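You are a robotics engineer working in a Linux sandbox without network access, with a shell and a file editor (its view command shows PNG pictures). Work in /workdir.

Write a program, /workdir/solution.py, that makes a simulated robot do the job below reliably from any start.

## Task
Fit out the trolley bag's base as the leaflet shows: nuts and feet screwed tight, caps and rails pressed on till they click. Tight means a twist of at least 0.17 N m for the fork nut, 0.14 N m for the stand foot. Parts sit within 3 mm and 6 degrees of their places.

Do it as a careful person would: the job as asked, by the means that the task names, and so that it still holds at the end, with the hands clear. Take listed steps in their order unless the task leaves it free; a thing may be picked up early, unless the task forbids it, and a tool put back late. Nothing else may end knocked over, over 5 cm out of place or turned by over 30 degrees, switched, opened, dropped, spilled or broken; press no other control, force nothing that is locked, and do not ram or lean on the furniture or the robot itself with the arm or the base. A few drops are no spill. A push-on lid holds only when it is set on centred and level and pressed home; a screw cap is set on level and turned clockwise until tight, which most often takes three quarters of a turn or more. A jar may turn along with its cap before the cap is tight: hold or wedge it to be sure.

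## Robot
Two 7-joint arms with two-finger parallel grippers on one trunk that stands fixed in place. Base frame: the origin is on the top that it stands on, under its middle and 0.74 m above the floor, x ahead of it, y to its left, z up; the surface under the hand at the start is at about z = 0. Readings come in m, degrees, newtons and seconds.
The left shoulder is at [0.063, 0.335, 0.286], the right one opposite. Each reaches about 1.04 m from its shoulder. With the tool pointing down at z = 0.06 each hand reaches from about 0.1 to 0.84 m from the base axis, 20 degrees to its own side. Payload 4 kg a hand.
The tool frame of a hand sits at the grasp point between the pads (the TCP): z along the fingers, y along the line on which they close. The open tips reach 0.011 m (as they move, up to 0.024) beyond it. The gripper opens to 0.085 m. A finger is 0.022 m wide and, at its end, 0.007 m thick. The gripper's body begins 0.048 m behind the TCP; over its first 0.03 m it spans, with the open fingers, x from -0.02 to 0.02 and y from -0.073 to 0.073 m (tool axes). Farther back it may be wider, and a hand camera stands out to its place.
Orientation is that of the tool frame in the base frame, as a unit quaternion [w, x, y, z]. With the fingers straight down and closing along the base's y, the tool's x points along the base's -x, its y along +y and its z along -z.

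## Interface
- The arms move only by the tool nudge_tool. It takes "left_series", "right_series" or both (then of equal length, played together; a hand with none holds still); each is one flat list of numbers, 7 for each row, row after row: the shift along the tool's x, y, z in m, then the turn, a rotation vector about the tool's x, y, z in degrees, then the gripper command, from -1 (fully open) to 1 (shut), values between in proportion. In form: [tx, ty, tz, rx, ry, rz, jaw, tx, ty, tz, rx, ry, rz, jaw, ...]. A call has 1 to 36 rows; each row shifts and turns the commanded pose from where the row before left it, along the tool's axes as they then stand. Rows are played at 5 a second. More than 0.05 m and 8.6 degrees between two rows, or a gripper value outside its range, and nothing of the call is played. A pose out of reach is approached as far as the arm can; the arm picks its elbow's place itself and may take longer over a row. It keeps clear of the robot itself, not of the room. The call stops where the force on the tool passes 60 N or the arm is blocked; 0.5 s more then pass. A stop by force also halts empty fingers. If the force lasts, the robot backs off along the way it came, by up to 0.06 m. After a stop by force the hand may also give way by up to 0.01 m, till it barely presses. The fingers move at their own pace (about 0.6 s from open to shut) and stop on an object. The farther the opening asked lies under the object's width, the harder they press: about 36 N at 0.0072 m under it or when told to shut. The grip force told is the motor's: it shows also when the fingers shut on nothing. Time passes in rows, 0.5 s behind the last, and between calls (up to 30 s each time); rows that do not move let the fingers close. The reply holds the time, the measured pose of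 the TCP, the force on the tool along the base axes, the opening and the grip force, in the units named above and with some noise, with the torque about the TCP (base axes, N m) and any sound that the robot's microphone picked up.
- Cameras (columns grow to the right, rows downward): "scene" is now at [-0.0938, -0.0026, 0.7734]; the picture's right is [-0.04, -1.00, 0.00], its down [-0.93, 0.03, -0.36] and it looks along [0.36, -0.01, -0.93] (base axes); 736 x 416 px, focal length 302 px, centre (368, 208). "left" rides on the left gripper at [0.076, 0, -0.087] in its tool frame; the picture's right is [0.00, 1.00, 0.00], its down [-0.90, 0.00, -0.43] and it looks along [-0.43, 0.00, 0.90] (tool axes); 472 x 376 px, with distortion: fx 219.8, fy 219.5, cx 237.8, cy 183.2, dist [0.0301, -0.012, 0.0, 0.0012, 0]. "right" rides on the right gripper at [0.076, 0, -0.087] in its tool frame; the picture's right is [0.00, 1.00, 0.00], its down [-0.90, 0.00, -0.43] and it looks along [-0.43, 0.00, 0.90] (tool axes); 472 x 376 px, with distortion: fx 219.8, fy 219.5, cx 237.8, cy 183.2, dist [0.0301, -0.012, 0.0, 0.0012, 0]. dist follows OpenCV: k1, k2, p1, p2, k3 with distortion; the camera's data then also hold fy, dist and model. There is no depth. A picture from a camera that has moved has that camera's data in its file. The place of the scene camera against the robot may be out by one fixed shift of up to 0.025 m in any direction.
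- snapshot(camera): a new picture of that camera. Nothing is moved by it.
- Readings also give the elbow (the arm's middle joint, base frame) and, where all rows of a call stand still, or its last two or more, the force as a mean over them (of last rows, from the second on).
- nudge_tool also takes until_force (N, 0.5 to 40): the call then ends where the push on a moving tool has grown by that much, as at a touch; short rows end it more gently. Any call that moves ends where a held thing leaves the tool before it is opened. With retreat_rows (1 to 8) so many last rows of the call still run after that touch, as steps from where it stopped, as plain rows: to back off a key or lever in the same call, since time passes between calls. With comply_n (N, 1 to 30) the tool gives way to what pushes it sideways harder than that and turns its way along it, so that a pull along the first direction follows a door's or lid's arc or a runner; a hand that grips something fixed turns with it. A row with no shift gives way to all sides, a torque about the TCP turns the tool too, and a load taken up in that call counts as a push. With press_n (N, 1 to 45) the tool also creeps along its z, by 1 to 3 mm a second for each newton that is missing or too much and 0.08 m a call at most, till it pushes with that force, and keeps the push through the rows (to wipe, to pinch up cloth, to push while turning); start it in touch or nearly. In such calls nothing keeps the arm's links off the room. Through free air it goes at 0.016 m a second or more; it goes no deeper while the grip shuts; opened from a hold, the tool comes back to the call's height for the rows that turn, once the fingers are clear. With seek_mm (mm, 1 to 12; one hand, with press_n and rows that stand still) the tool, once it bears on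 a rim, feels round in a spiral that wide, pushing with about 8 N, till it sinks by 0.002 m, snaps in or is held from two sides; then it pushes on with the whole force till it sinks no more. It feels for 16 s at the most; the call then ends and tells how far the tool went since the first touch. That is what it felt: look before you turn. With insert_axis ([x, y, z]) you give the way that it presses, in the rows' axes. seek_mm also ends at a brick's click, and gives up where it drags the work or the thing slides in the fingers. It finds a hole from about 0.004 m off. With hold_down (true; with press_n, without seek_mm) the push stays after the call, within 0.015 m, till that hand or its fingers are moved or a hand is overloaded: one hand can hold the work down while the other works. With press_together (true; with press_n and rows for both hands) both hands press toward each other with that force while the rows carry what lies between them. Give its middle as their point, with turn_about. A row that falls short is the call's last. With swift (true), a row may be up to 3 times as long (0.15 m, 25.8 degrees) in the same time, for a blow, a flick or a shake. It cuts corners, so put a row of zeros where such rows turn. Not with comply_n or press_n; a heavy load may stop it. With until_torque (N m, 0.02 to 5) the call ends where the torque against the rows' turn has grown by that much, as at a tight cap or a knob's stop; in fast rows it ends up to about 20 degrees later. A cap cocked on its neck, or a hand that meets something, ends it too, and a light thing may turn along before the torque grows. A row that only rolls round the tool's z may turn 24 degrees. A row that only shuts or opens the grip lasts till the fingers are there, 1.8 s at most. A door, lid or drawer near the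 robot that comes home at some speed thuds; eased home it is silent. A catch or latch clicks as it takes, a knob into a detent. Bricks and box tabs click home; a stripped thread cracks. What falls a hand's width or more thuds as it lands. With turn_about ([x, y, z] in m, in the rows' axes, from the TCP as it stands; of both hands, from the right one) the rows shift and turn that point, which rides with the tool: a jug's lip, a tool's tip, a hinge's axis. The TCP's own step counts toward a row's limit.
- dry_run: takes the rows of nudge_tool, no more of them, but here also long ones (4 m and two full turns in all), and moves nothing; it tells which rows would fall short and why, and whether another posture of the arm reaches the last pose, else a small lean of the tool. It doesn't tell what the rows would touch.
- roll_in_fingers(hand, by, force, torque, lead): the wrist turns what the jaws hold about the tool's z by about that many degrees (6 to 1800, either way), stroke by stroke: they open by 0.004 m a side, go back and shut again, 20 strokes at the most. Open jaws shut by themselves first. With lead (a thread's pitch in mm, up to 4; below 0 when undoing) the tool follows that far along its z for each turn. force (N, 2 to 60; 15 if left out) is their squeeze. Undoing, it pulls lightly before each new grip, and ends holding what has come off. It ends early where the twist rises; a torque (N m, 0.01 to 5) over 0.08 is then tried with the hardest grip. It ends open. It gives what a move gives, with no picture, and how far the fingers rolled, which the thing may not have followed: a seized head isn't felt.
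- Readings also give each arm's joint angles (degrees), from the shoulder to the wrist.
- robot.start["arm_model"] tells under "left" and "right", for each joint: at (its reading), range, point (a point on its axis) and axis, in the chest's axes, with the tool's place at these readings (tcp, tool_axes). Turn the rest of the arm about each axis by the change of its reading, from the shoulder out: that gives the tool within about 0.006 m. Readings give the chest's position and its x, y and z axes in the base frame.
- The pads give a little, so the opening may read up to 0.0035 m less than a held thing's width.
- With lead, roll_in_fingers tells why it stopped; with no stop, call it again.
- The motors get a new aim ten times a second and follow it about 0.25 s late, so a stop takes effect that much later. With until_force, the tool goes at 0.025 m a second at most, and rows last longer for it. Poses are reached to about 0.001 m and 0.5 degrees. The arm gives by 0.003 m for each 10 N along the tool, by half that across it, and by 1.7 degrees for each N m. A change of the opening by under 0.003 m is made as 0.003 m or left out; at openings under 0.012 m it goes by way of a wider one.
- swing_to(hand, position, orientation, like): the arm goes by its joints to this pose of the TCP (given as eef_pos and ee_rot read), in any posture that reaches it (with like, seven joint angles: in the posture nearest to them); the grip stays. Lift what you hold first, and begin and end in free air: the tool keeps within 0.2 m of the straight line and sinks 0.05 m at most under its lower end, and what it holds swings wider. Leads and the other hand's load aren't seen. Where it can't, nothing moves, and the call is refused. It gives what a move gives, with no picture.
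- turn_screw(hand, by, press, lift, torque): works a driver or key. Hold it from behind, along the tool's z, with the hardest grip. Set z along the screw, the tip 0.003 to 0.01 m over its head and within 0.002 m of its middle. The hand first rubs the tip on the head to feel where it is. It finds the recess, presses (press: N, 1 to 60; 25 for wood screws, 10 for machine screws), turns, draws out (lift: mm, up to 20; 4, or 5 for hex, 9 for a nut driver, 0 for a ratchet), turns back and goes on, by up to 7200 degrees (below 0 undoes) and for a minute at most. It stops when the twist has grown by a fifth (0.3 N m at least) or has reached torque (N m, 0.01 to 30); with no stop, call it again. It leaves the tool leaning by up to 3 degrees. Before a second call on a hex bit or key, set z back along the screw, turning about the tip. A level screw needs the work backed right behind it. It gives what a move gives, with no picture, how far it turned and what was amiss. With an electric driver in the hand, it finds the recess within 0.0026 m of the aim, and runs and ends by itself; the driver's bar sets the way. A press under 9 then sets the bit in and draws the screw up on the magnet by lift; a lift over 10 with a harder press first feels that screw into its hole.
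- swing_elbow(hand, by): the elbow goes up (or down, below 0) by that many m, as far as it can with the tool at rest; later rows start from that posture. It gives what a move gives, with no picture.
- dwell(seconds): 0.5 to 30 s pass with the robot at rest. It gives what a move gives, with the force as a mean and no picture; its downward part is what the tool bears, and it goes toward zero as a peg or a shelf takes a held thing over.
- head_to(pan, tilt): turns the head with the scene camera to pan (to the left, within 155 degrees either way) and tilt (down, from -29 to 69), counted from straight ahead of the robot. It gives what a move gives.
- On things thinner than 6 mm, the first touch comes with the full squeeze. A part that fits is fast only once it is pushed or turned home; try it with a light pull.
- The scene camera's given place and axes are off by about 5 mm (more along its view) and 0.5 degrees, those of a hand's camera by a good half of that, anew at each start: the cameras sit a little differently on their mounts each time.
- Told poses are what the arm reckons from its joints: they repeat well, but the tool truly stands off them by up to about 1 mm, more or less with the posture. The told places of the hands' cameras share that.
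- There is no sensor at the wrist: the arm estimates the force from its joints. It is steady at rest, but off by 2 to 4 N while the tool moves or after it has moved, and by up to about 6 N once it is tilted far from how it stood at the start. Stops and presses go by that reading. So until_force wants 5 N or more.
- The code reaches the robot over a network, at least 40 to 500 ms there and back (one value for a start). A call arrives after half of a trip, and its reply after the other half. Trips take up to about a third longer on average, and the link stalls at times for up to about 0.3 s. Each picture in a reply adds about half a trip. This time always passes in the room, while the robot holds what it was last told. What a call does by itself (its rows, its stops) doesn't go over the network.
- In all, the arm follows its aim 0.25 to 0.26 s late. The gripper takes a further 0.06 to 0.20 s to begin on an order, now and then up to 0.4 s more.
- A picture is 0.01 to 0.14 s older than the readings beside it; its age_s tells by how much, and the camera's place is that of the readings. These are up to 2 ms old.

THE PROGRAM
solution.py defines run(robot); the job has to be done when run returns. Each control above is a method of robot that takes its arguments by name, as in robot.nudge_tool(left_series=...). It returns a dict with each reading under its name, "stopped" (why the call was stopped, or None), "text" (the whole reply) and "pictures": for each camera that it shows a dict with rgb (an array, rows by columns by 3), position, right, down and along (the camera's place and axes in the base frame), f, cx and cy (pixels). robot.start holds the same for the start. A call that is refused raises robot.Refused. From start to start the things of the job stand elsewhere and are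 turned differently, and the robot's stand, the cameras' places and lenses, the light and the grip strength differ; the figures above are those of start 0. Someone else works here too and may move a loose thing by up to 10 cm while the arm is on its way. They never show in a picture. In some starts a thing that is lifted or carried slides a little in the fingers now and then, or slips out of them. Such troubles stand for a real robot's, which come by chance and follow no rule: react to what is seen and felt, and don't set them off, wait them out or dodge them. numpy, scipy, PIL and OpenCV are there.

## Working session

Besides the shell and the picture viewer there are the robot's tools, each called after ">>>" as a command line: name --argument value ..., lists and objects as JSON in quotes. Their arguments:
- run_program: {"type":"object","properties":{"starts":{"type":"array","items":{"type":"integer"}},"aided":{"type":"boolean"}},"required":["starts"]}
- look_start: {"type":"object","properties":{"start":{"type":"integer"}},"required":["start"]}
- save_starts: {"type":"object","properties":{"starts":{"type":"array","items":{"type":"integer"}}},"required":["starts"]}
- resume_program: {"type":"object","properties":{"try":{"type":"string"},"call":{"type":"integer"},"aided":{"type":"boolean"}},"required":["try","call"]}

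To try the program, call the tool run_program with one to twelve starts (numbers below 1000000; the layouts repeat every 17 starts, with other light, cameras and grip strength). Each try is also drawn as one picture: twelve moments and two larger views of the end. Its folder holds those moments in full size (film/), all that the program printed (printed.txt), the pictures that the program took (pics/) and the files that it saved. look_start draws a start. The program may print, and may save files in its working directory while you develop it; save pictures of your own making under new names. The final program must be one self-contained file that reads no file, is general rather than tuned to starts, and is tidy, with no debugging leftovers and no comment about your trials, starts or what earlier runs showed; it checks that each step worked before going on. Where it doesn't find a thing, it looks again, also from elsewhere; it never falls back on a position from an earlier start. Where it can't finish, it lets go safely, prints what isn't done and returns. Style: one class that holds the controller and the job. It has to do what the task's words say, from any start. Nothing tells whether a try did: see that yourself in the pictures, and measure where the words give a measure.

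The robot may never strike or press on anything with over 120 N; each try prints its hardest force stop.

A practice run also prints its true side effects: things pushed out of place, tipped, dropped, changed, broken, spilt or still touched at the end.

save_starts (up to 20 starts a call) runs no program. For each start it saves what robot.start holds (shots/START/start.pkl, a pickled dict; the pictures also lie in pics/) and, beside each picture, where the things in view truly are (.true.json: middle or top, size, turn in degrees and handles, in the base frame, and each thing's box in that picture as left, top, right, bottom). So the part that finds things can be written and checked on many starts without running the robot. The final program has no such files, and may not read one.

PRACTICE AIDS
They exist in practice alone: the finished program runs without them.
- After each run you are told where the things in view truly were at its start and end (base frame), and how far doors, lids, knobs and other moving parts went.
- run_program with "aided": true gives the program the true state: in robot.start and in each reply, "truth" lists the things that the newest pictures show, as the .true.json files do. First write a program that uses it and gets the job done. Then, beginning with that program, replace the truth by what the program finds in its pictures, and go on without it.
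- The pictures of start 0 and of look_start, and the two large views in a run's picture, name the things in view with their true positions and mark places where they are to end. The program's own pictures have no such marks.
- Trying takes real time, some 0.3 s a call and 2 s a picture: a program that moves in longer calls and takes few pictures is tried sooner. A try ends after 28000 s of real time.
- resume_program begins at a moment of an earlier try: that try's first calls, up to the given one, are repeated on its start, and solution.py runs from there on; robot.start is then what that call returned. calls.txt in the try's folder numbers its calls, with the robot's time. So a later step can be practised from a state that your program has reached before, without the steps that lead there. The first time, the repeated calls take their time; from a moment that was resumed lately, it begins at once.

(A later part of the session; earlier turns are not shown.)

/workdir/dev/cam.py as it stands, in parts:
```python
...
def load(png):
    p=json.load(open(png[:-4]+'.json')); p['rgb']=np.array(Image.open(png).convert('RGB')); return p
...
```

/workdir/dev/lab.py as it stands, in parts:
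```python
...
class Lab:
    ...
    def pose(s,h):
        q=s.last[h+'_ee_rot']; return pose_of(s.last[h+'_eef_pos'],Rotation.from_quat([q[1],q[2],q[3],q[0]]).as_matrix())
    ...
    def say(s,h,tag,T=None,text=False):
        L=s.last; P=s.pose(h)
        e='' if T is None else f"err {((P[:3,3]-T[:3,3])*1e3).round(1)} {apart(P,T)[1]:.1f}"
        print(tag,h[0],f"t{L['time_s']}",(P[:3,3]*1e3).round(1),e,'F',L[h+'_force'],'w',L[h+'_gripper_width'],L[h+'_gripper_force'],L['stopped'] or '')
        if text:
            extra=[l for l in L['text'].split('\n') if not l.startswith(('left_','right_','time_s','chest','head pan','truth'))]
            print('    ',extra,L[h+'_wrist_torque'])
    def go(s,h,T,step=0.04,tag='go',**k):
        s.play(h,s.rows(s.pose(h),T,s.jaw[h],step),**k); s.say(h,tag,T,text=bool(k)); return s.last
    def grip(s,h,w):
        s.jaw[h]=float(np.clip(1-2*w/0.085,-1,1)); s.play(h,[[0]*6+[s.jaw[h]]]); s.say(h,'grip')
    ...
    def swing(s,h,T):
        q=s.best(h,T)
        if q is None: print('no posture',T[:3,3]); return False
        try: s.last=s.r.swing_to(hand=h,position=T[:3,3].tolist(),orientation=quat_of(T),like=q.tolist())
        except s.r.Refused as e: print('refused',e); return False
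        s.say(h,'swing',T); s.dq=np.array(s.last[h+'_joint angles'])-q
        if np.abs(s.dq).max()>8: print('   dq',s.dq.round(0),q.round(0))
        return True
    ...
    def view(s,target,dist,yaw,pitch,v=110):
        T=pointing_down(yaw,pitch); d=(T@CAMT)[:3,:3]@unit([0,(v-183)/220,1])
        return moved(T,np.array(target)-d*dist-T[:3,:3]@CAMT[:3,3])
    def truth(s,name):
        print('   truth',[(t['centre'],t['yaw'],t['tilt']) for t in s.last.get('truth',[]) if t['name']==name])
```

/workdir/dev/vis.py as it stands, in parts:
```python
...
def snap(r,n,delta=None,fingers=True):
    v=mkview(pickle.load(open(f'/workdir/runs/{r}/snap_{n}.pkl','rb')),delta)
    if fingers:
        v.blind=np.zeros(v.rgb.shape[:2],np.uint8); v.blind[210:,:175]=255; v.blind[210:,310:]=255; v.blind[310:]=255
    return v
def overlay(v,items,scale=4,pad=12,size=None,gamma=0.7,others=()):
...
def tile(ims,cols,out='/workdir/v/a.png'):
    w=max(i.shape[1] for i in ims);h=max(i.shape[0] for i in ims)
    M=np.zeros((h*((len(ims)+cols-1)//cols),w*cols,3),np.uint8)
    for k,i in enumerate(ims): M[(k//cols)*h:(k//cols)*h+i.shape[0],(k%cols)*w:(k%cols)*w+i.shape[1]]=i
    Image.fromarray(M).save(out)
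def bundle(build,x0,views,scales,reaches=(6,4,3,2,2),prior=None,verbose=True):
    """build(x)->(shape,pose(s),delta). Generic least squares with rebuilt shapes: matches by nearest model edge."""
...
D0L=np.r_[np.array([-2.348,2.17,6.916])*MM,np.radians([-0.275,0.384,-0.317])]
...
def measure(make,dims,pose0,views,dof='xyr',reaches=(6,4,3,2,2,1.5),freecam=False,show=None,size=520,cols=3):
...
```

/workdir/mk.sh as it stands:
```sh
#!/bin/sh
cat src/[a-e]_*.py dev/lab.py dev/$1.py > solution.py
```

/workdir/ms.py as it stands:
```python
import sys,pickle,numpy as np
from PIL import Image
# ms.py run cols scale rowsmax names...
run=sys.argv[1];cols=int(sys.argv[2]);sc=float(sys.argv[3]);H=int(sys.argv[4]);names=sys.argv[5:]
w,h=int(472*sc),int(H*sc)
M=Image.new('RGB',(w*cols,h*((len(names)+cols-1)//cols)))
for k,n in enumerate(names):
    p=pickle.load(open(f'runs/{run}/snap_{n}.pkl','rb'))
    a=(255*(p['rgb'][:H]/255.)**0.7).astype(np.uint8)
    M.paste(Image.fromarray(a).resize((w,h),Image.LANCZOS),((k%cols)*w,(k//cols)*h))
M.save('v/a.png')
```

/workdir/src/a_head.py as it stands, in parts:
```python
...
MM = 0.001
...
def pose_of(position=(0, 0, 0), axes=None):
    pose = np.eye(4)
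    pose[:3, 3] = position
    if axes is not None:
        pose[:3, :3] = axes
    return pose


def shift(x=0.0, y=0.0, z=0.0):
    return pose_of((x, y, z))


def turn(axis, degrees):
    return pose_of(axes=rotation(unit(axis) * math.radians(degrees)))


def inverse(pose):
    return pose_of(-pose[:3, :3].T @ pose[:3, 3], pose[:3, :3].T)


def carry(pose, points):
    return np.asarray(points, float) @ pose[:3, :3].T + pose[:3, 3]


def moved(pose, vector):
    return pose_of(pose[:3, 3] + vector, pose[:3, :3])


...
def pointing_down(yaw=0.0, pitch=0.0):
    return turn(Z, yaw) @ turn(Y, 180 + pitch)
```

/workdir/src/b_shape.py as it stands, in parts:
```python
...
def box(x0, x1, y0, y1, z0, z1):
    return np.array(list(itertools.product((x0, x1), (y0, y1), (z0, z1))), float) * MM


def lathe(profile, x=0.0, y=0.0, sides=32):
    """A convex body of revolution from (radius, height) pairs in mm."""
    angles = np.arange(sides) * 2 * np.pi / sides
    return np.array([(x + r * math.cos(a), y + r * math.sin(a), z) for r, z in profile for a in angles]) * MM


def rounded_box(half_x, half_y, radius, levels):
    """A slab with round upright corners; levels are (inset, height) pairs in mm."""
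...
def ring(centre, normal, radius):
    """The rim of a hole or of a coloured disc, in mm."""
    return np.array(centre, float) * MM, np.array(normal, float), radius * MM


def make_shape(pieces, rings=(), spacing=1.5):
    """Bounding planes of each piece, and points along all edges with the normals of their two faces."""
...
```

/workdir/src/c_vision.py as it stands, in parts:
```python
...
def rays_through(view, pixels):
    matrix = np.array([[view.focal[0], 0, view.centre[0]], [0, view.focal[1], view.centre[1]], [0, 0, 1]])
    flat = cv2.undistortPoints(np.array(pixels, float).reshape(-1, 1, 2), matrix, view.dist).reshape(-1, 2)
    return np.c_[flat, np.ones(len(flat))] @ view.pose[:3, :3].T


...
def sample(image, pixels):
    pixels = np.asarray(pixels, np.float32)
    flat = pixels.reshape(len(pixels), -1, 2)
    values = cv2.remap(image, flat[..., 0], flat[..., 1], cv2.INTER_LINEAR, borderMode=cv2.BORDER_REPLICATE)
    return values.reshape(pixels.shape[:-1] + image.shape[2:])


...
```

View /workdir/v/a.png

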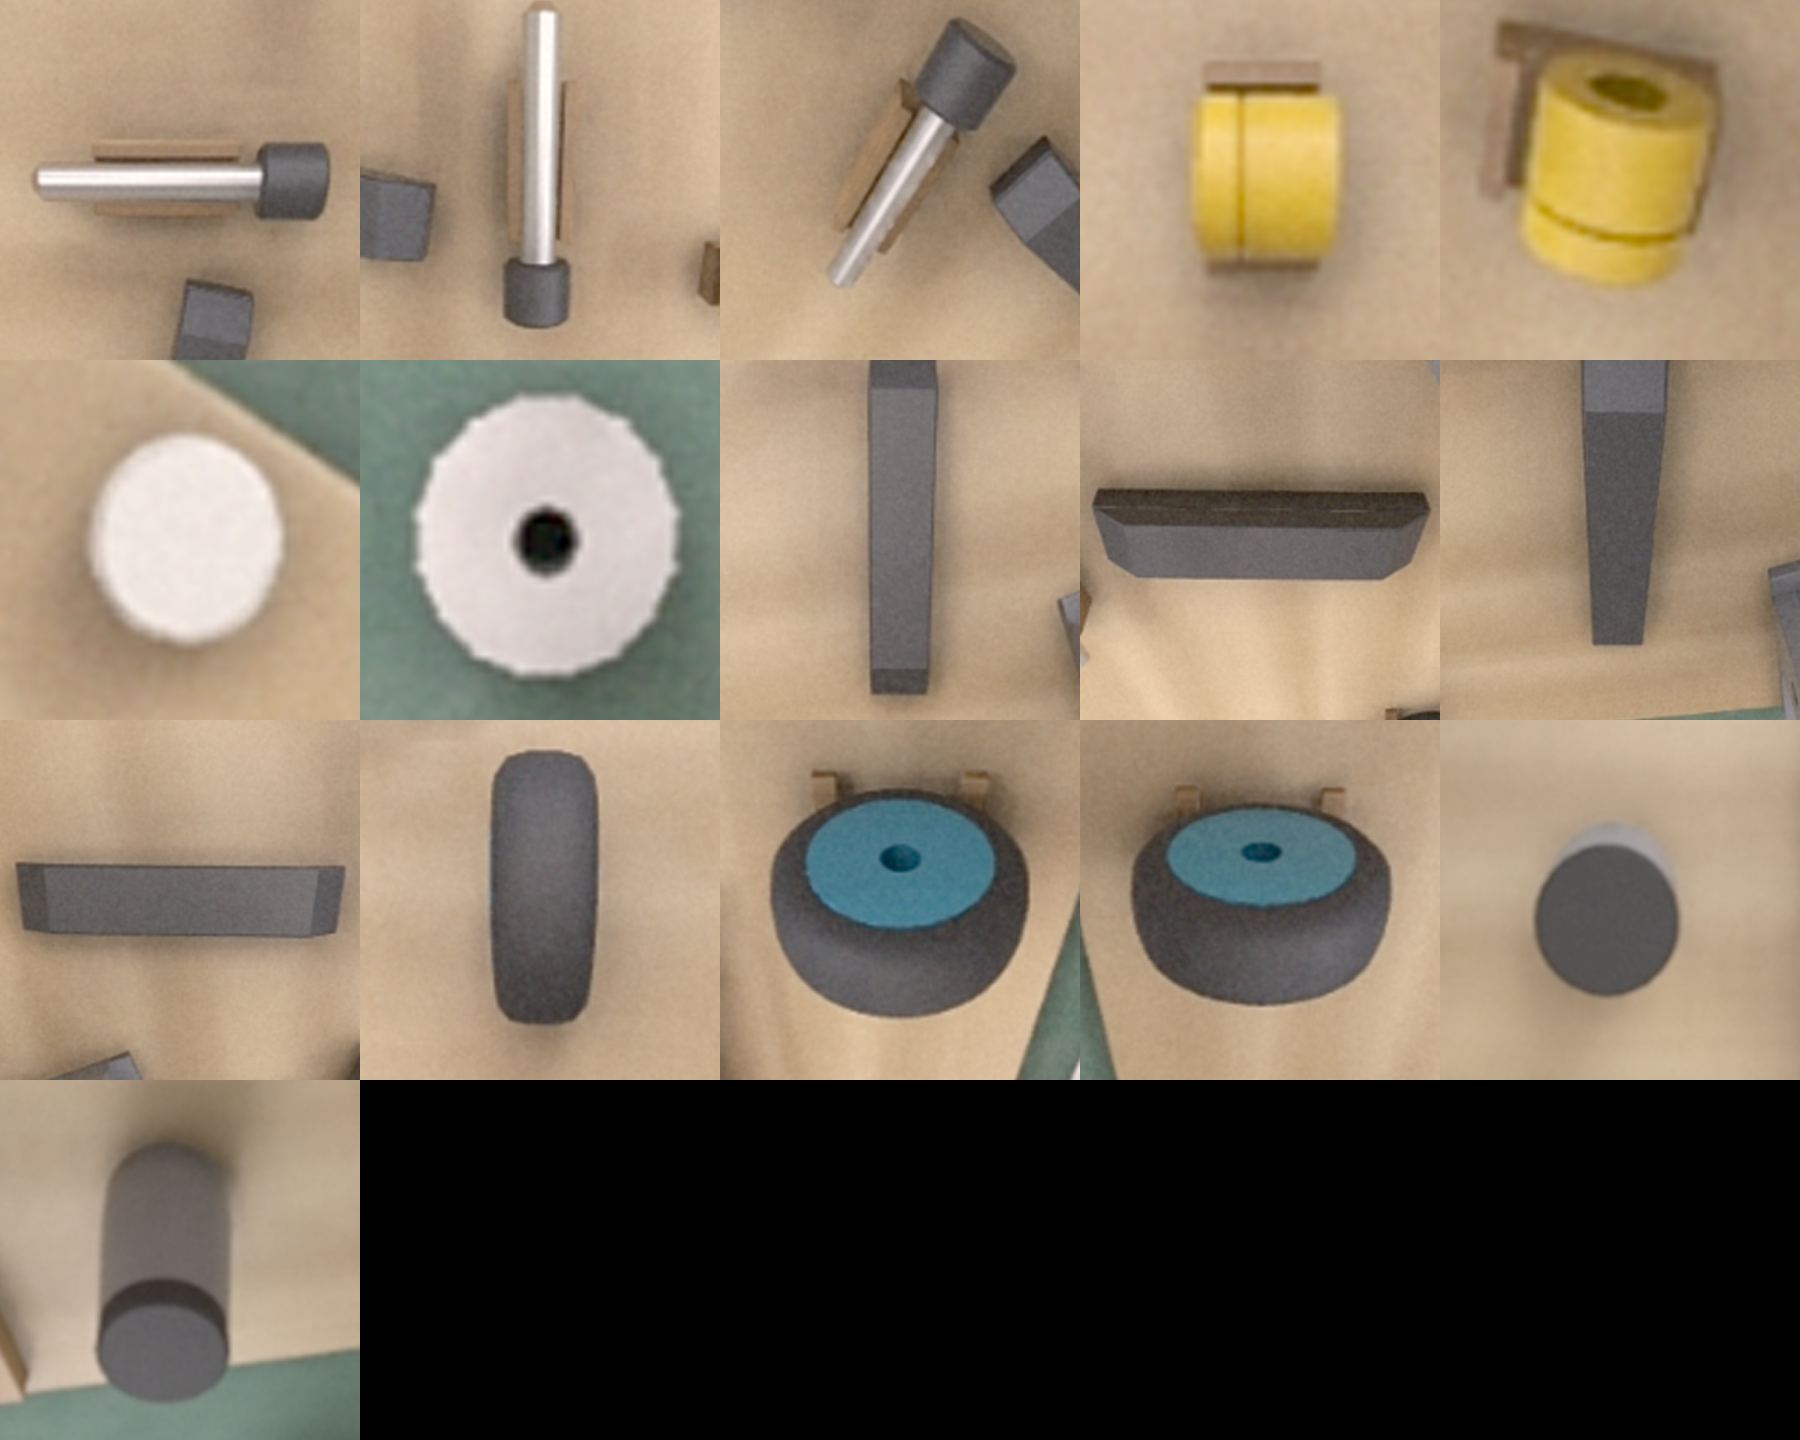

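```bash
cd /workdir; cat >> dev/vis.py <<'E'
@functools.lru_cache(1)
def panshapes():
    body=make_shape([rounded_box(95,140,16,[(0,-28),(0,-3),(0.9,-0.9),(3,0)])],spacing=4); body.sharp[:]=False
    keep=body.points[:,2]>-0.006
    for k in 'points tangents face1 face2 sharp lengths'.split(): setattr(body,k,getattr(body,k)[keep])
    P=[lathe([(3,0),(3,h-0.8),(2.2,h)],x,y*s,16) for s in (1,-1) for x,y,h in [(-66,108,11),(-66,48,14),(-2,42,7.3),(68,42,7.3),(6,108,21)]]
    return body,make_shape(P)
def calib(views,c=(0.29,-0.08)):
    body,studs=panshapes()
    for v in views:
        a=v.image; v.matter=cv2.GaussianBlur(((a[...,0]>1.6*a[...,1])&(a[...,2]>0.9*a[...,1])).astype(np.float32),(0,0),0.7)
    b=lambda sh:lambda x:(sh,shift(c[0]+x[6]*MM,c[1]+x[7]*MM,0.037+x[9]*MM)@turn(Z,x[8]),np.r_[x[:3]*MM,np.radians(x[3:6])])
    x,sd=bundle(b(body),np.zeros(10),views,[3,3,3,.5,.5,.5,1,1,.3,2],reaches=(20,12,6,3,2)); print(x)
    for v in views: v.matter=1-v.matter
    x,sd=bundle(b(studs),x,views,[3,3,3,.5,.5,.5,1,1,.3,2],reaches=(3,2,2)); print(x,sd)
    return np.r_[x[:3]*MM,np.radians(x[3:6])]
E
cat > dev/m5.py <<'E'
exec(open('/workdir/dev/vis.py').read())
r='006_start0'
DR=calib([snap(r,f'cal{k}') for k in range(4)])
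V=lambda nm,ks,D=D0L,r=r:[snap(r,f'{nm}{k}',D) for k in ks]
ims=[]
def M(tag,*a,**k):
    print('--',tag); x,sh,po=measure(*a,**k); ims.extend(overlay(v,[(sh,po)],size=330) for v in a[3][:3]); print(po[:3,3])
M('pin',lambda R,r,h,L,c,t:make_shape([lathe([(R-c,0),(R,c),(R,h)]),lathe([(r,h),(r,L-t),(r-t,L)])]),dict(R=8,r=4,h=14,L=63,c=1,t=1),shift(0.32,0.208+0.0315,0.027)@turn(X,90),V('pin',range(3)),dof='zt')
M('acap',lambda R,L,c,r:make_shape([lathe([(R,0),(R,L-c),(R-c,L)])],[ring((0,0,0),-Z,r)]),dict(R=9,L=16,c=1.5,r=4.2),shift(0.267,0.238,0.026)@turn(X,90),V('ac',range(2))+V('pin',[0]),dof='zt')
M('rail',lambda L,W,H,l,h:make_shape([np.vstack([box(-L,L,-W,W,0,h),box(-l,l,-W,W,H,H)])]),dict(L=46,W=9,H=17,l=38,h=11),shift(0.392,0.21,0.0085)@turn(Z,169),V('rail',range(4)))
M('wheel',lambda R,W,b,a,c,w,hub,r:make_shape([lathe([(hub,-W),(b,-c),(a,-w),(R,0),(a,w),(b,c),(hub,W)],sides=48)],[ring((0,0,s*W),Z*s,q) for s in (1,-1) for q in (r,hub)]),dict(R=28,W=10.5,b=24,c=9.5,a=27,w=6,hub=19,r=4.5),shift(0.455,0.085,0.037)@turn(X,90),V('wh',range(3)),dof='zt')
M('foot',lambda R,r,H:make_shape([lathe([(R,0),(r,H)])]),dict(R=17,r=13,H=62),shift(0.235,-0.288,0.009),V('foot',range(2),DR))
M('hcap',lambda R,L,c:make_shape([lathe([(R,0),(R,L-c),(R-c,L)])]),dict(R=8.5,L=14,c=1),shift(0.187,0.1,0.009),V('hc',[1])+[snap('003_start0','p2',D0L),snap('004_start0','cal8',D0L)])
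M('handle',lambda L,W,t,hx,hr,l,w,b,H,c,p0,p1,pw:make_shape([box(-L,L,-W,W,0,t),rounded_box(l,w,2,[(c,b),(0,b+c),(0,H-c),(c,H)]),box(p0,p1,-pw,pw,t,b),box(-p1,-p0,-pw,pw,t,b)],[ring((s*hx,0,t),Z,hr) for s in (1,-1)]),dict(L=60,W=11,t=5,hx=48,hr=3.6,l=34,w=9,b=22,H=34,c=1.5,p0=25,p1=33,pw=7),shift(0.442,-0.302,0.009)@turn(Z,163),V('han',[2,1,0,3],DR,'004_start0'))
tile(ims,5)
E
python3 dev/m5.py; python3 ms.py 006_start0 3 1.3 376 hand0 hand1 hand2 hand3 own30 own0; mv v/a.png v/b.png; python3 dev/m5.py >/dev/null
```

```text
rms 0.134 inl 0.9913611666547022 n 579
[ 5.082 -0.674 -2.917 -0.077 -0.714  0.396 -1.096  0.338 -0.425  1.81 ]
rms 0.201 inl 0.8589750617166018 n 1036
[ 4.764 -0.643 -1.936  0.048 -0.816  0.845 -1.033  0.5   -0.986  1.251] [0.215 0.223 0.129 0.062 0.101 0.171 0.025 0.023 0.193 0.115]
-- pin
rms 0.168 inl 0.6941806303795726 n 452
[ 0.413 -0.583 -1.387 -1.017  2.45  -0.462  0.     0.     0.     0.     0.     0.   ]
{'R': 7.82, 'r': 3.71, 'h': 13.91, 'L': 62.56, 'c': 1.08, 't': 1.65}
[0.32  0.239 0.026]
-- acapTraceback (most recent call last):
  File "/workdir/dev/m5.py", line 9, in <module>
    M('acap',lambda R,L,c,r:make_shape([lathe([(R,0),(R,L-c),(R-c,L)])],[ring((0,0,0),-Z,r)]),dict(R=9,L=16,c=1.5,r=4.2),shift(0.267,0.238,0.026)@turn(X,90),V('ac',range(2))+V('pin',[0]),dof='zt')
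    ~^^^^^^^^^^^^^^^^^^^^^^^^^^^^^^^^^^^^^^^^^^^^^^^^^^^^^^^^^^^^^^^^^^^^^^^^^^^^^^^^^^^^^^^^^^^^^^^^^^^^^^^^^^^^^^^^^^^^^^^^^^^^^^^^^^^^^^^^^^^^^^^^^^^^^^^^^^^^^^^^^^^^^^^^^^^^^^^^^^^^^^^^^^^^^^^
  File "/workdir/dev/m5.py", line 7, in M
    print('--',tag); x,sh,po=measure(*a,**k); ims.extend(overlay(v,[(sh,po)],size=330) for v in a[3][:3]); print(po[:3,3])
                             ~~~~~~~^^^^^^^^
  File "<string>", line 77, in measure
  File "<string>", line 46, in bundle
  File "core", line 238, in seek_edges
  File "core", line 238, in <genexpr>
  File "core", line 196, in sample
ValueError: cannot reshape array of size 0 into shape (0,newaxis,2)
Traceback (most recent call last):
  File "/workdir/dev/m5.py", line 9, in <module>
    M('acap',lambda R,L,c,r:make_shape([lathe([(R,0),(R,L-c),(R-c,L)])],[ring((0,0,0),-Z,r)]),dict(R=9,L=16,c=1.5,r=4.2),shift(0.267,0.238,0.026)@turn(X,90),V('ac',range(2))+V('pin',[0]),dof='zt')
    ~^^^^^^^^^^^^^^^^^^^^^^^^^^^^^^^^^^^^^^^^^^^^^^^^^^^^^^^^^^^^^^^^^^^^^^^^^^^^^^^^^^^^^^^^^^^^^^^^^^^^^^^^^^^^^^^^^^^^^^^^^^^^^^^^^^^^^^^^^^^^^^^^^^^^^^^^^^^^^^^^^^^^^^^^^^^^^^^^^^^^^^^^^^^^^^^
  File "/workdir/dev/m5.py", line 7, in M
    print('--',tag); x,sh,po=measure(*a,**k); ims.extend(overlay(v,[(sh,po)],size=330) for v in a[3][:3]); print(po[:3,3])
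                             ~~~~~~~^^^^^^^^
  File "<string>", line 77, in measure
  File "<string>", line 46, in bundle
  File "core", line 238, in seek_edges
  File "core", line 238, in <genexpr>
  File "core", line 196, in sample
ValueError: cannot reshape array of size 0 into shape (0,newaxis,2)
```

View /workdir/v/a.png

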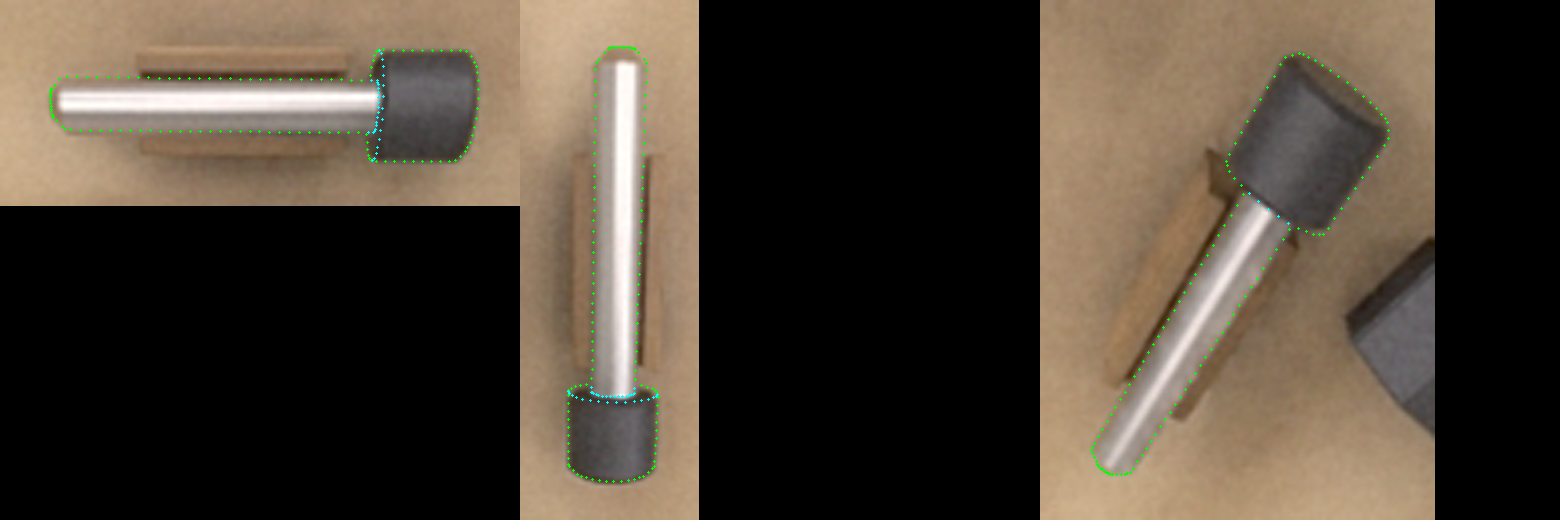

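View /workdir/v/b.png

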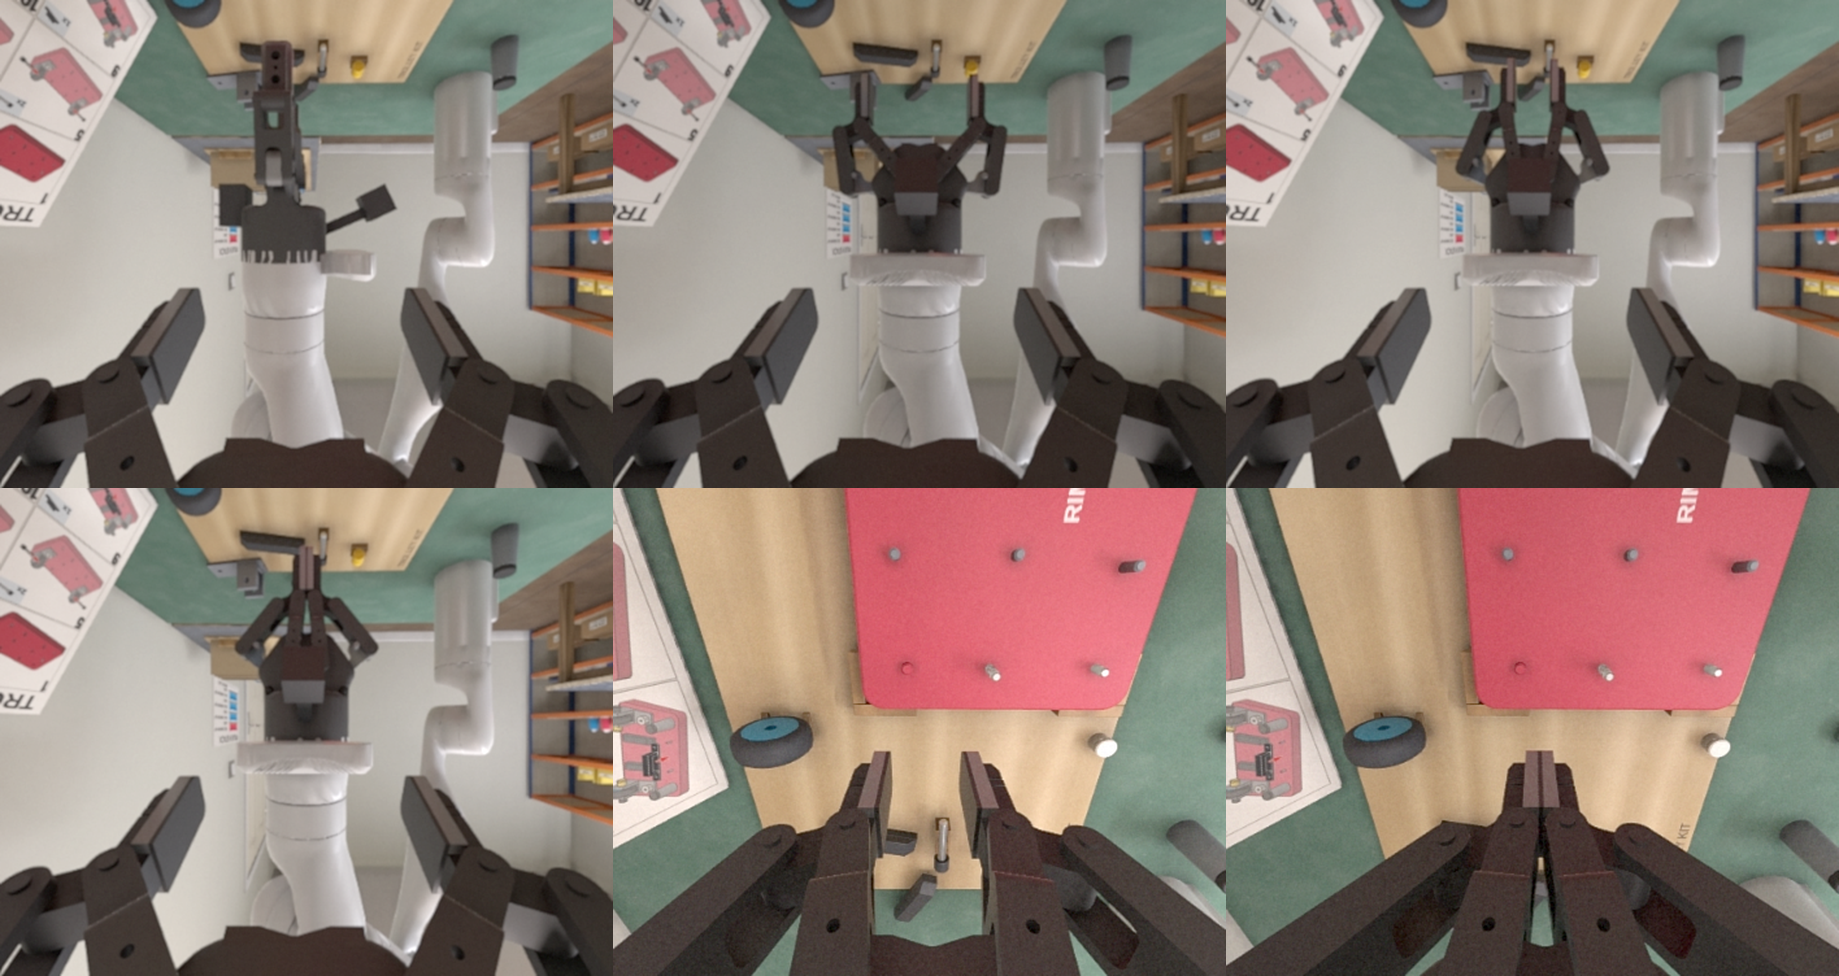

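```bash
cd /workdir; sed -i "s/V('ac',range(2))+V('pin',\[0\])/V('ac',range(2))+[snap('003_start0','p7',D0L),snap('003_start0','p8',D0L)]/" dev/m5.py; sed -i '/^M(.pin/d; s/a\[3\]\[:3\]/a[3][:2]/; s/size=330/size=300/; s/tile(ims,5)/tile(ims,6)/' dev/m5.py; python3 - <<'E'
s=open('/workdir/src/c_vision.py').read()
s=s.replace("""    pixels = np.asarray(pixels, np.float32)
""","""    pixels = np.asarray(pixels, np.float32)
    if not len(pixels):
        return np.zeros(pixels.shape[:-1] + image.shape[2:], image.dtype)
""")
open('/workdir/src/c_vision.py','w').write(s)
E
python3 dev/m5.py | tail -n +5; cat > dev/m6.py <<'E'
exec(open('/workdir/dev/vis.py').read())
DR=np.r_[np.array([5.0,-0.66,-2.6])*MM,np.radians([-0.04,-0.75,0.4])]
def toolpose(n,h='left'):
    r=pickle.load(open(f'runs/006_start0/snap_{n}.pkl','rb'))['readings']; q=r[h+'_ee_rot']
    return pose_of(r[h+'_eef_pos'],Rotation.from_quat([q[1],q[2],q[3],q[0]]).as_matrix())
def bp(n,pts,ox,oy,axis,val):
    v=snap('006_start0',n,DR); T=inverse(toolpose(n)); c=carry(T,v.pose[:3,3])
    for p in pts:
        d=T[:3,:3]@rays_through(v,[((p[0]-ox)/1.3,(p[1]-oy)/1.3)])[0]
        print(p,((c+d*(val-c[axis])/d[axis])*1000).round(0),end='; ')
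    print()
bp('hand0',[(396,203),(383,184),(356,198),(369,222),(220,185),(220,225),(250,185),(376,252),(376,280),(243,208),(325,208),(243,260),(325,260),(246,345),(324,345)],0,0,1,-0.01)
bp('hand1',[(833,130),(838,192),(1006,128),(1000,194),(859,74),(875,74),(851,90),(851,118),(896,145),(872,176)],613,0,0,0.01)
bp('hand1',[(894,192),(938,192),(850,255),(986,255)],613,0,0,0.075)
bp('hand2',[(1456,165),(1476,118),(1502,72),(1506,58),(1515,58),(1500,108),(1464,180)],1226,0,0,0.01)
bp('hand3',[(237,652),(272,598),(294,560),(299,547),(250,668)],0,488,0,0.01)
E
python3 dev/m6.py
```

```text
-- acap
rms 0.145 inl 0.8369345253153293 n 268
[-0.421 -0.449 -1.101 -4.273  2.148 -0.974  0.     0.     0.     0.     0.     0.   ]
{'R': 8.95, 'L': 15.15, 'c': 0.93, 'r': 3.44}
[0.267 0.238 0.025]
-- rail
rms 0.128 inl 0.9277315927190974 n 748
[ 0.003 -0.057 -0.682  0.039 -0.032 -0.011  0.     0.     0.     0.     0.     0.   ]
{'L': 45.79, 'W': 8.93, 'H': 16.97, 'l': 35.62, 'h': 9.03}
[0.392 0.21  0.008]
-- wheel
rms 0.129 inl 0.8790260096187074 n 562
[-0.176 -0.043 -0.247  0.129 -1.026 -0.065  0.     0.     0.     0.     0.     0.   ]
{'R': 28.0, 'W': 10.47, 'b': 23.08, 'c': 10.48, 'a': 26.96, 'w': 7.21, 'hub': 19.24, 'r': 4.15}
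[0.455 0.085 0.037]
-- foot
rms 0.147 inl 0.7471813223552555 n 352
[-1.166  1.036 -0.496 -0.015 -0.003  0.912  0.     0.     0.     0.     0.     0.   ]
{'R': 16.78, 'r': 14.18, 'H': 64.11}
[ 0.234 -0.287  0.009]
-- hcap
rms 0.138 inl 0.8886044782299647 n 117
[-0.568  0.348 -1.674 -0.     0.001 -0.011  0.     0.     0.     0.     0.     0.   ]
{'R': 8.28, 'L': 14.45, 'c': 0.55}
[0.186 0.1   0.007]
-- handle
rms 0.155 inl 0.7629560592974993 n 1587
[-1.009  1.015  1.161  0.016 -0.005 -0.876  0.     0.     0.     0.     0.     0.   ]
{'L': 59.96, 'W': 10.9, 't': 5.08, 'hx': 48.31, 'hr': 3.53, 'l': 33.55, 'w': 10.37, 'b': 6.0, 'H': 40.75, 'c': 15.76, 'p0': 26.56, 'p1': 32.75, 'pw': 8.33}
[ 0.441 -0.301  0.01 ]
(396, 203) [  96.  -10. -100.]; (383, 184) [ 85. -10. -84.]; (356, 198) [ 62. -10. -96.]; (369, 222) [  73.  -10. -116.]; (220, 185) [-54. -10. -84.]; (220, 225) [ -54.  -10. -118.]; (250, 185) [-28. -10. -84.]; (376, 252) [  79.  -10. -142.]; (376, 280) [  78.  -10. -166.]; (243, 208) [ -34.  -10. -104.]; (325, 208) [  36.  -10. -104.]; (243, 260) [ -35.  -10. -148.]; (325, 260) [  35.  -10. -148.]; (246, 345) [ -32.  -10. -221.]; (324, 345) [  34.  -10. -221.]; 
(833, 130) [ 10. -74. -38.]; (838, 192) [ 10. -70. -91.]; (1006, 128) [ 10.  73. -37.]; (1000, 194) [ 10.  68. -93.]; (859, 74) [ 10. -51.   9.]; (875, 74) [ 10. -38.   9.]; (851, 90) [ 10. -58.  -4.]; (851, 118) [ 10. -58. -28.]; (896, 145) [ 10. -20. -51.]; (872, 176) [ 10. -40. -77.]; 
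(894, 192) [  75.  -14. -101.]; (938, 192) [  75.   14. -101.]; (850, 255) [  75.  -42. -141.]; (986, 255) [  75.   43. -141.]; 
(1456, 165) [ 10. -65. -67.]; (1476, 118) [ 10. -48. -28.]; (1502, 72) [ 10. -26.  11.]; (1506, 58) [ 10. -22.  23.]; (1515, 58) [ 10. -15.  23.]; (1500, 108) [ 10. -27. -19.]; (1464, 180) [ 10. -58. -80.]; 
(237, 652) [ 10. -59. -67.]; (272, 598) [ 10. -29. -21.]; (294, 560) [ 10. -10.  11.]; (299, 547) [10. -6. 22.]; (250, 668) [ 10. -48. -80.]; 
```

View /workdir/v/a.png

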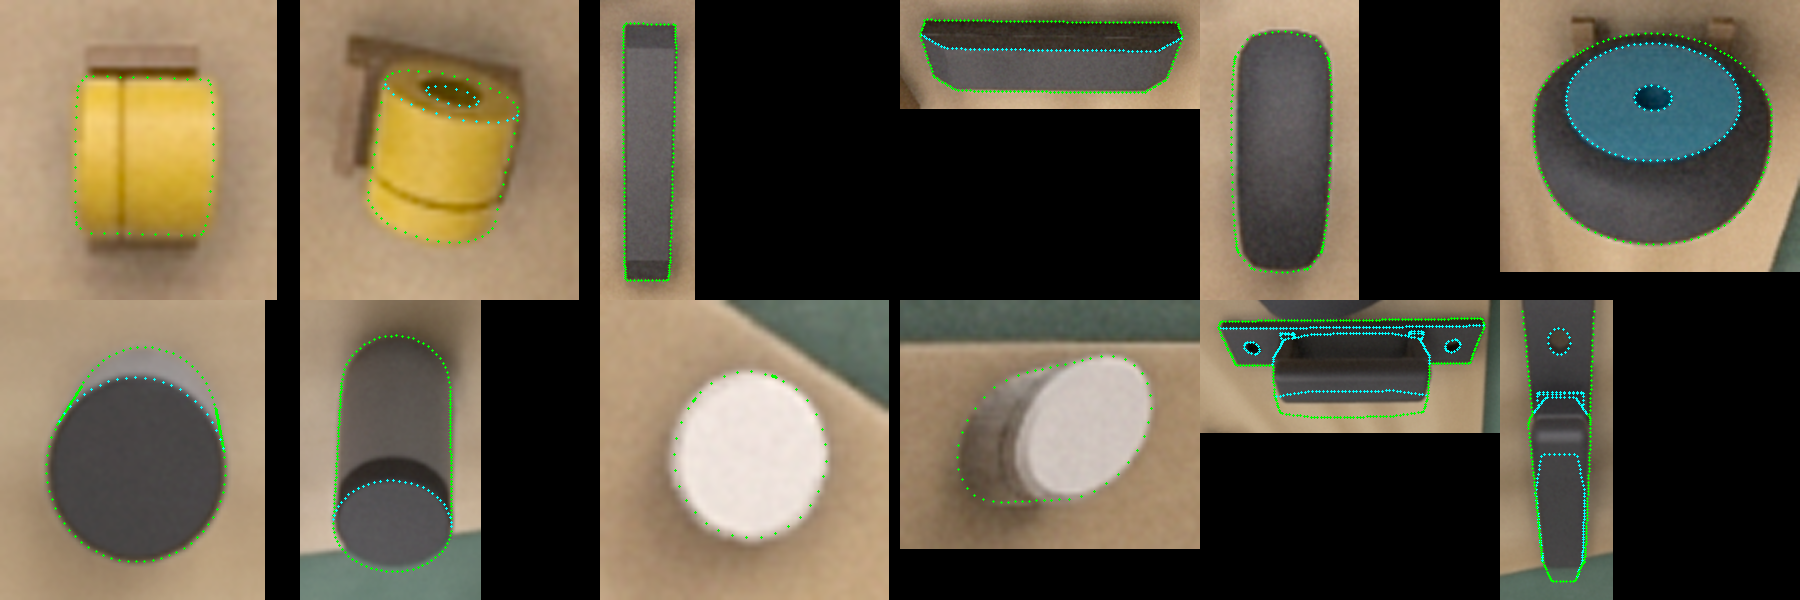

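```bash
cd /workdir; cat > dev/e4.py <<'E'
PAN=np.array([0.2896,-0.0797,0.0367])
def pick(d,h,T,w,open_):
    d.grip(h,open_); d.swing(h,moved(T,Z*0.09)); d.go(h,moved(T,Z*0.02)); d.go(h,T,step=0.01); d.grip(h,0); d.go(h,moved(T,Z*0.1),step=0.03)
def run(robot):
    d=Lab(robot); h='left'
    F=shift(0.4606,0.2821,0.0082)@turn(Z,190.3); G=shift(0.023,0,0.043)@pointing_down(0)
    pick(d,h,F@G,0.038,0.06)
    d.swing('right',d.view(PAN+[0.03,0.108,0.02],0.23,70,-45))
    F=pose_of(PAN+[0.039,0.108,0]); T=F@G
    d.swing(h,moved(T,Z*0.07)); d.go(h,moved(T,Z*0.027),step=0.02); d.snap(h,'fork_hover'); d.snap('right','fork_hover_r')
    d.go(h,moved(T,-Z*0.004),step=0.005,until_force=6); d.snap(h,'fork_down')
    d.grip(h,0.06); d.go(h,moved(T,Z*0.08)); d.snap(h,'fork_done'); d.truth('wheel fork')
    N=shift(0.0606,0.0933,-0.0008); G=shift(0,0,0.0265)@pointing_down(-45)
    pick(d,h,N@G,0.025,0.05)
    N=pose_of(PAN+[0.006,0.108,0.005]); G=shift(0,0,0.0265)@pointing_down(0); T=N@G
    d.swing(h,moved(T,Z*0.08)); d.go(h,moved(T,Z*0.022),step=0.02); d.snap(h,'nut_hover'); d.snap('right','nut_hover_r')
    d.go(h,moved(T,-Z*0.002),step=0.004,until_force=6); d.snap('right','nut_down_r'); d.truth('fork nut')
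    print(d.last['text'])
    for k in range(3):
        d.last=robot.roll_in_fingers(hand=h,by=720,force=15,torque=0.25,lead=1.0); d.say(h,'roll',text=True)
        d.snap('right',f'nut_roll{k}'); d.truth('fork nut')
E
./mk.sh e4
```

```text
(no output)
```

>>> run_program --starts '[0]' --aided true

```text
start 0: the program ran to its end; ended at 219 s after 33 calls; force stops 0; side effects: none; picture: runs/007_start0/film.png
truly, at the start (base frame, m): grab handle middle [0.442, -0.302, 0.026], turned 163.0 degrees; wheel fork middle [0.461, 0.282, 0.033], turned 100.0 degrees; trolley wheel middle [0.455, 0.085, 0.037], turned -29.0 degrees; axle pin middle [0.32, 0.208, 0.027], turned -180.0 degrees; wheel fork middle [0.341, -0.495, 0.024], turned -87.0 degrees; trolley wheel middle [0.455, -0.245, 0.037], turned -29.0 degrees; axle pin middle [0.321, -0.367, 0.027], turned 0.0 degrees; fork nut middle [0.061, 0.093, 0.008], turned 124.0 degrees; axle cap middle [0.267, 0.23, 0.026], turned 180.0 degrees; skid rail middle [0.392, 0.21, 0.018], turned 79.0 degrees; stand foot middle [0.06, 0.215, 0.031], turned -76.0 degrees; handle cap middle [0.187, 0.1, 0.016], turned 127.0 degrees; axle cap middle [0.267, -0.39, 0.026], turned 0.0 degrees; skid rail middle [0.349, 0.311, 0.016], turned -23.0 degrees; stand foot middle [0.235, -0.288, 0.04], turned -95.0 degrees; handle cap middle [0.227, -0.356, 0.016], turned -14.0 degrees
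truly, at the end (base frame, m): grab handle middle [0.442, -0.302, 0.026], turned 163.0 degrees; wheel fork middle [0.328, 0.028, 0.061], turned -90.0 degrees; trolley wheel middle [0.455, 0.085, 0.037], turned -8.0 degrees; axle pin middle [0.32, 0.208, 0.027], turned -180.0 degrees; wheel fork middle [0.341, -0.495, 0.024], turned -87.0 degrees; trolley wheel middle [0.455, -0.245, 0.037], turned -8.0 degrees; axle pin middle [0.321, -0.367, 0.027], turned 0.0 degrees; fork nut middle [0.295, 0.028, 0.051], turned 157.0 degrees; axle cap middle [0.267, 0.23, 0.026], turned 180.0 degrees; skid rail middle [0.392, 0.21, 0.018], turned 79.0 degrees; stand foot middle [0.06, 0.215, 0.031], turned -76.0 degrees; handle cap middle [0.187, 0.1, 0.016], turned 127.0 degrees; axle cap middle [0.267, -0.39, 0.026], turned 0.0 degrees; skid rail middle [0.349, 0.311, 0.016], turned -23.0 degrees; stand foot middle [0.235, -0.288, 0.04], turned -95.0 degrees; handle cap middle [0.227, -0.356, 0.016], turned -14.0 degrees
7.2 [351.6  27.9  78.9] err [ 0.  -0.4  3.2] 0.4 F [-1.5, 1.0, 1.7] w 0.0381 36.0 stopped in row 7 (left hand): the force on the tool changed by as much as was asked; the commanded pose now lies on the row's line, as far along as the tool got
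     ["left joints allow a turn about the tool's z of: [100.0, -360.0]", "stopped in row 7 (left hand): the force on the tool changed by as much as was asked; the commanded pose now lies on the row's line, as far along as the tool got"] [-0.06, -0.24, 0.11]
grip l t28.7 [351.6  27.9  78.9]  F [-1.5, 1.1, 1.4] w 0.0605 0.1 
go l t29.9 [351.2  28.  160.7] err [-0.4 -0.3  1. ] 0.3 F [-2.1, 0.1, -1.3] w 0.0605 0.0 
   truth [([0.329, 0.028, 0.061], -90.0, 0), ([0.341, -0.495, 0.024], -87.0, 0)]
grip l t31.2 [351.2  28.2 160.3]  F [-2.2, 0.2, -1.2] w 0.0504 0.1 
swing l t33.9 [ 60.   93.8 115.3] err [-0.6  0.5 -0.4] 0.3 F [-0.4, -0.3, 0.0] w 0.0504 0.0 
go l t34.9 [61.4 93.4 46.1] err [0.8 0.1 0.4] 0.3 F [-2.6, -1.1, -0.2] w 0.0504 0.1 
go l t36.2 [59.8 92.5 25.8] err [-0.8 -0.8  0.1] 0.3 F [-1.8, 0.0, 1.2] w 0.0504 0.1 
grip l t37.4 [59.8 92.4 26.1]  F [-1.9, 0.2, 1.6] w 0.0245 35.5 
go l t38.9 [ 61.   93.6 125.5] err [ 0.4  0.3 -0.2] 0.3 F [-0.1, 0.6, -1.1] w 0.0245 35.7 
swing l t41.2 [295.5  28.5 147.8] err [-0.1  0.2 -0.4] 0.4 F [-0.9, -1.2, -0.5] w 0.0245 35.9 
go l t42.4 [295.3  28.4  89.6] err [-0.3  0.1 -0.6] 0.3 F [-0.9, 0.3, 0.7] w 0.0245 35.9 
go l t44.6 [295.3  28.   74.4] err [-0.3 -0.3  8.2] 0.3 F [0.1, 0.5, 0.7] w 0.0231 35.5 stopped in row 6 (left hand): the force on the tool changed by as much as was asked; the commanded pose now lies on the row's line, as far along as the tool got
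     ["left joints allow a turn about the tool's z of: [110.0, -360.0]", "stopped in row 6 (left hand): the force on the tool changed by as much as was asked; the commanded pose now lies on the row's line, as far along as the tool got"] [0.09, 0.12, 0.08]
   truth [([0.296, 0.028, 0.057], 157.0, 0)]
taken
roll l t102.0 [295.   28.2  72.4]  F [-0.4, 1.7, 1.0] w 0.0353 0.1 
     ['fingers rolled: 720.0', 'strokes: 6'] [0.04, -0.07, 0.03]
   truth [([0.295, 0.029, 0.055], 156.0, 0)]
roll l t159.9 [295.7  27.9  69.7]  F [-0.2, 1.0, 1.0] w 0.0353 0.0 
     ['fingers rolled: 720.0', 'strokes: 6'] [-0.02, 0.08, 0.09]
   truth [([0.296, 0.029, 0.053], 156.0, 0)]
roll l t218.7 [295.8  26.6  67.9]  F [0.1, 0.2, 0.4] w 0.0353 0.1 
     ['fingers rolled: 720.0', 'strokes: 6'] [0.18, 0.05, 0.01]
   truth [([0.295, 0.028, 0.051], 157.0, 0)]
```

```bash
cd /workdir; tail -12 runs/007_start0/calls.txt | tr '\n' ';'; python3 ms.py 007_start0 3 1.3 330 fork_hover fork_hover_r fork_done nut_hover nut_down_r nut_roll2
```

```text
22 41.2 s swing_to;23 42.4 s nudge_tool;24 42.5 s snapshot;25 42.7 s snapshot;26 44.6 s nudge_tool;27 44.7 s snapshot;28 102.0 s roll_in_fingers;29 102.1 s snapshot;30 159.9 s roll_in_fingers;31 160.1 s snapshot;32 218.7 s roll_in_fingers;33 218.9 s snapshot;
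```

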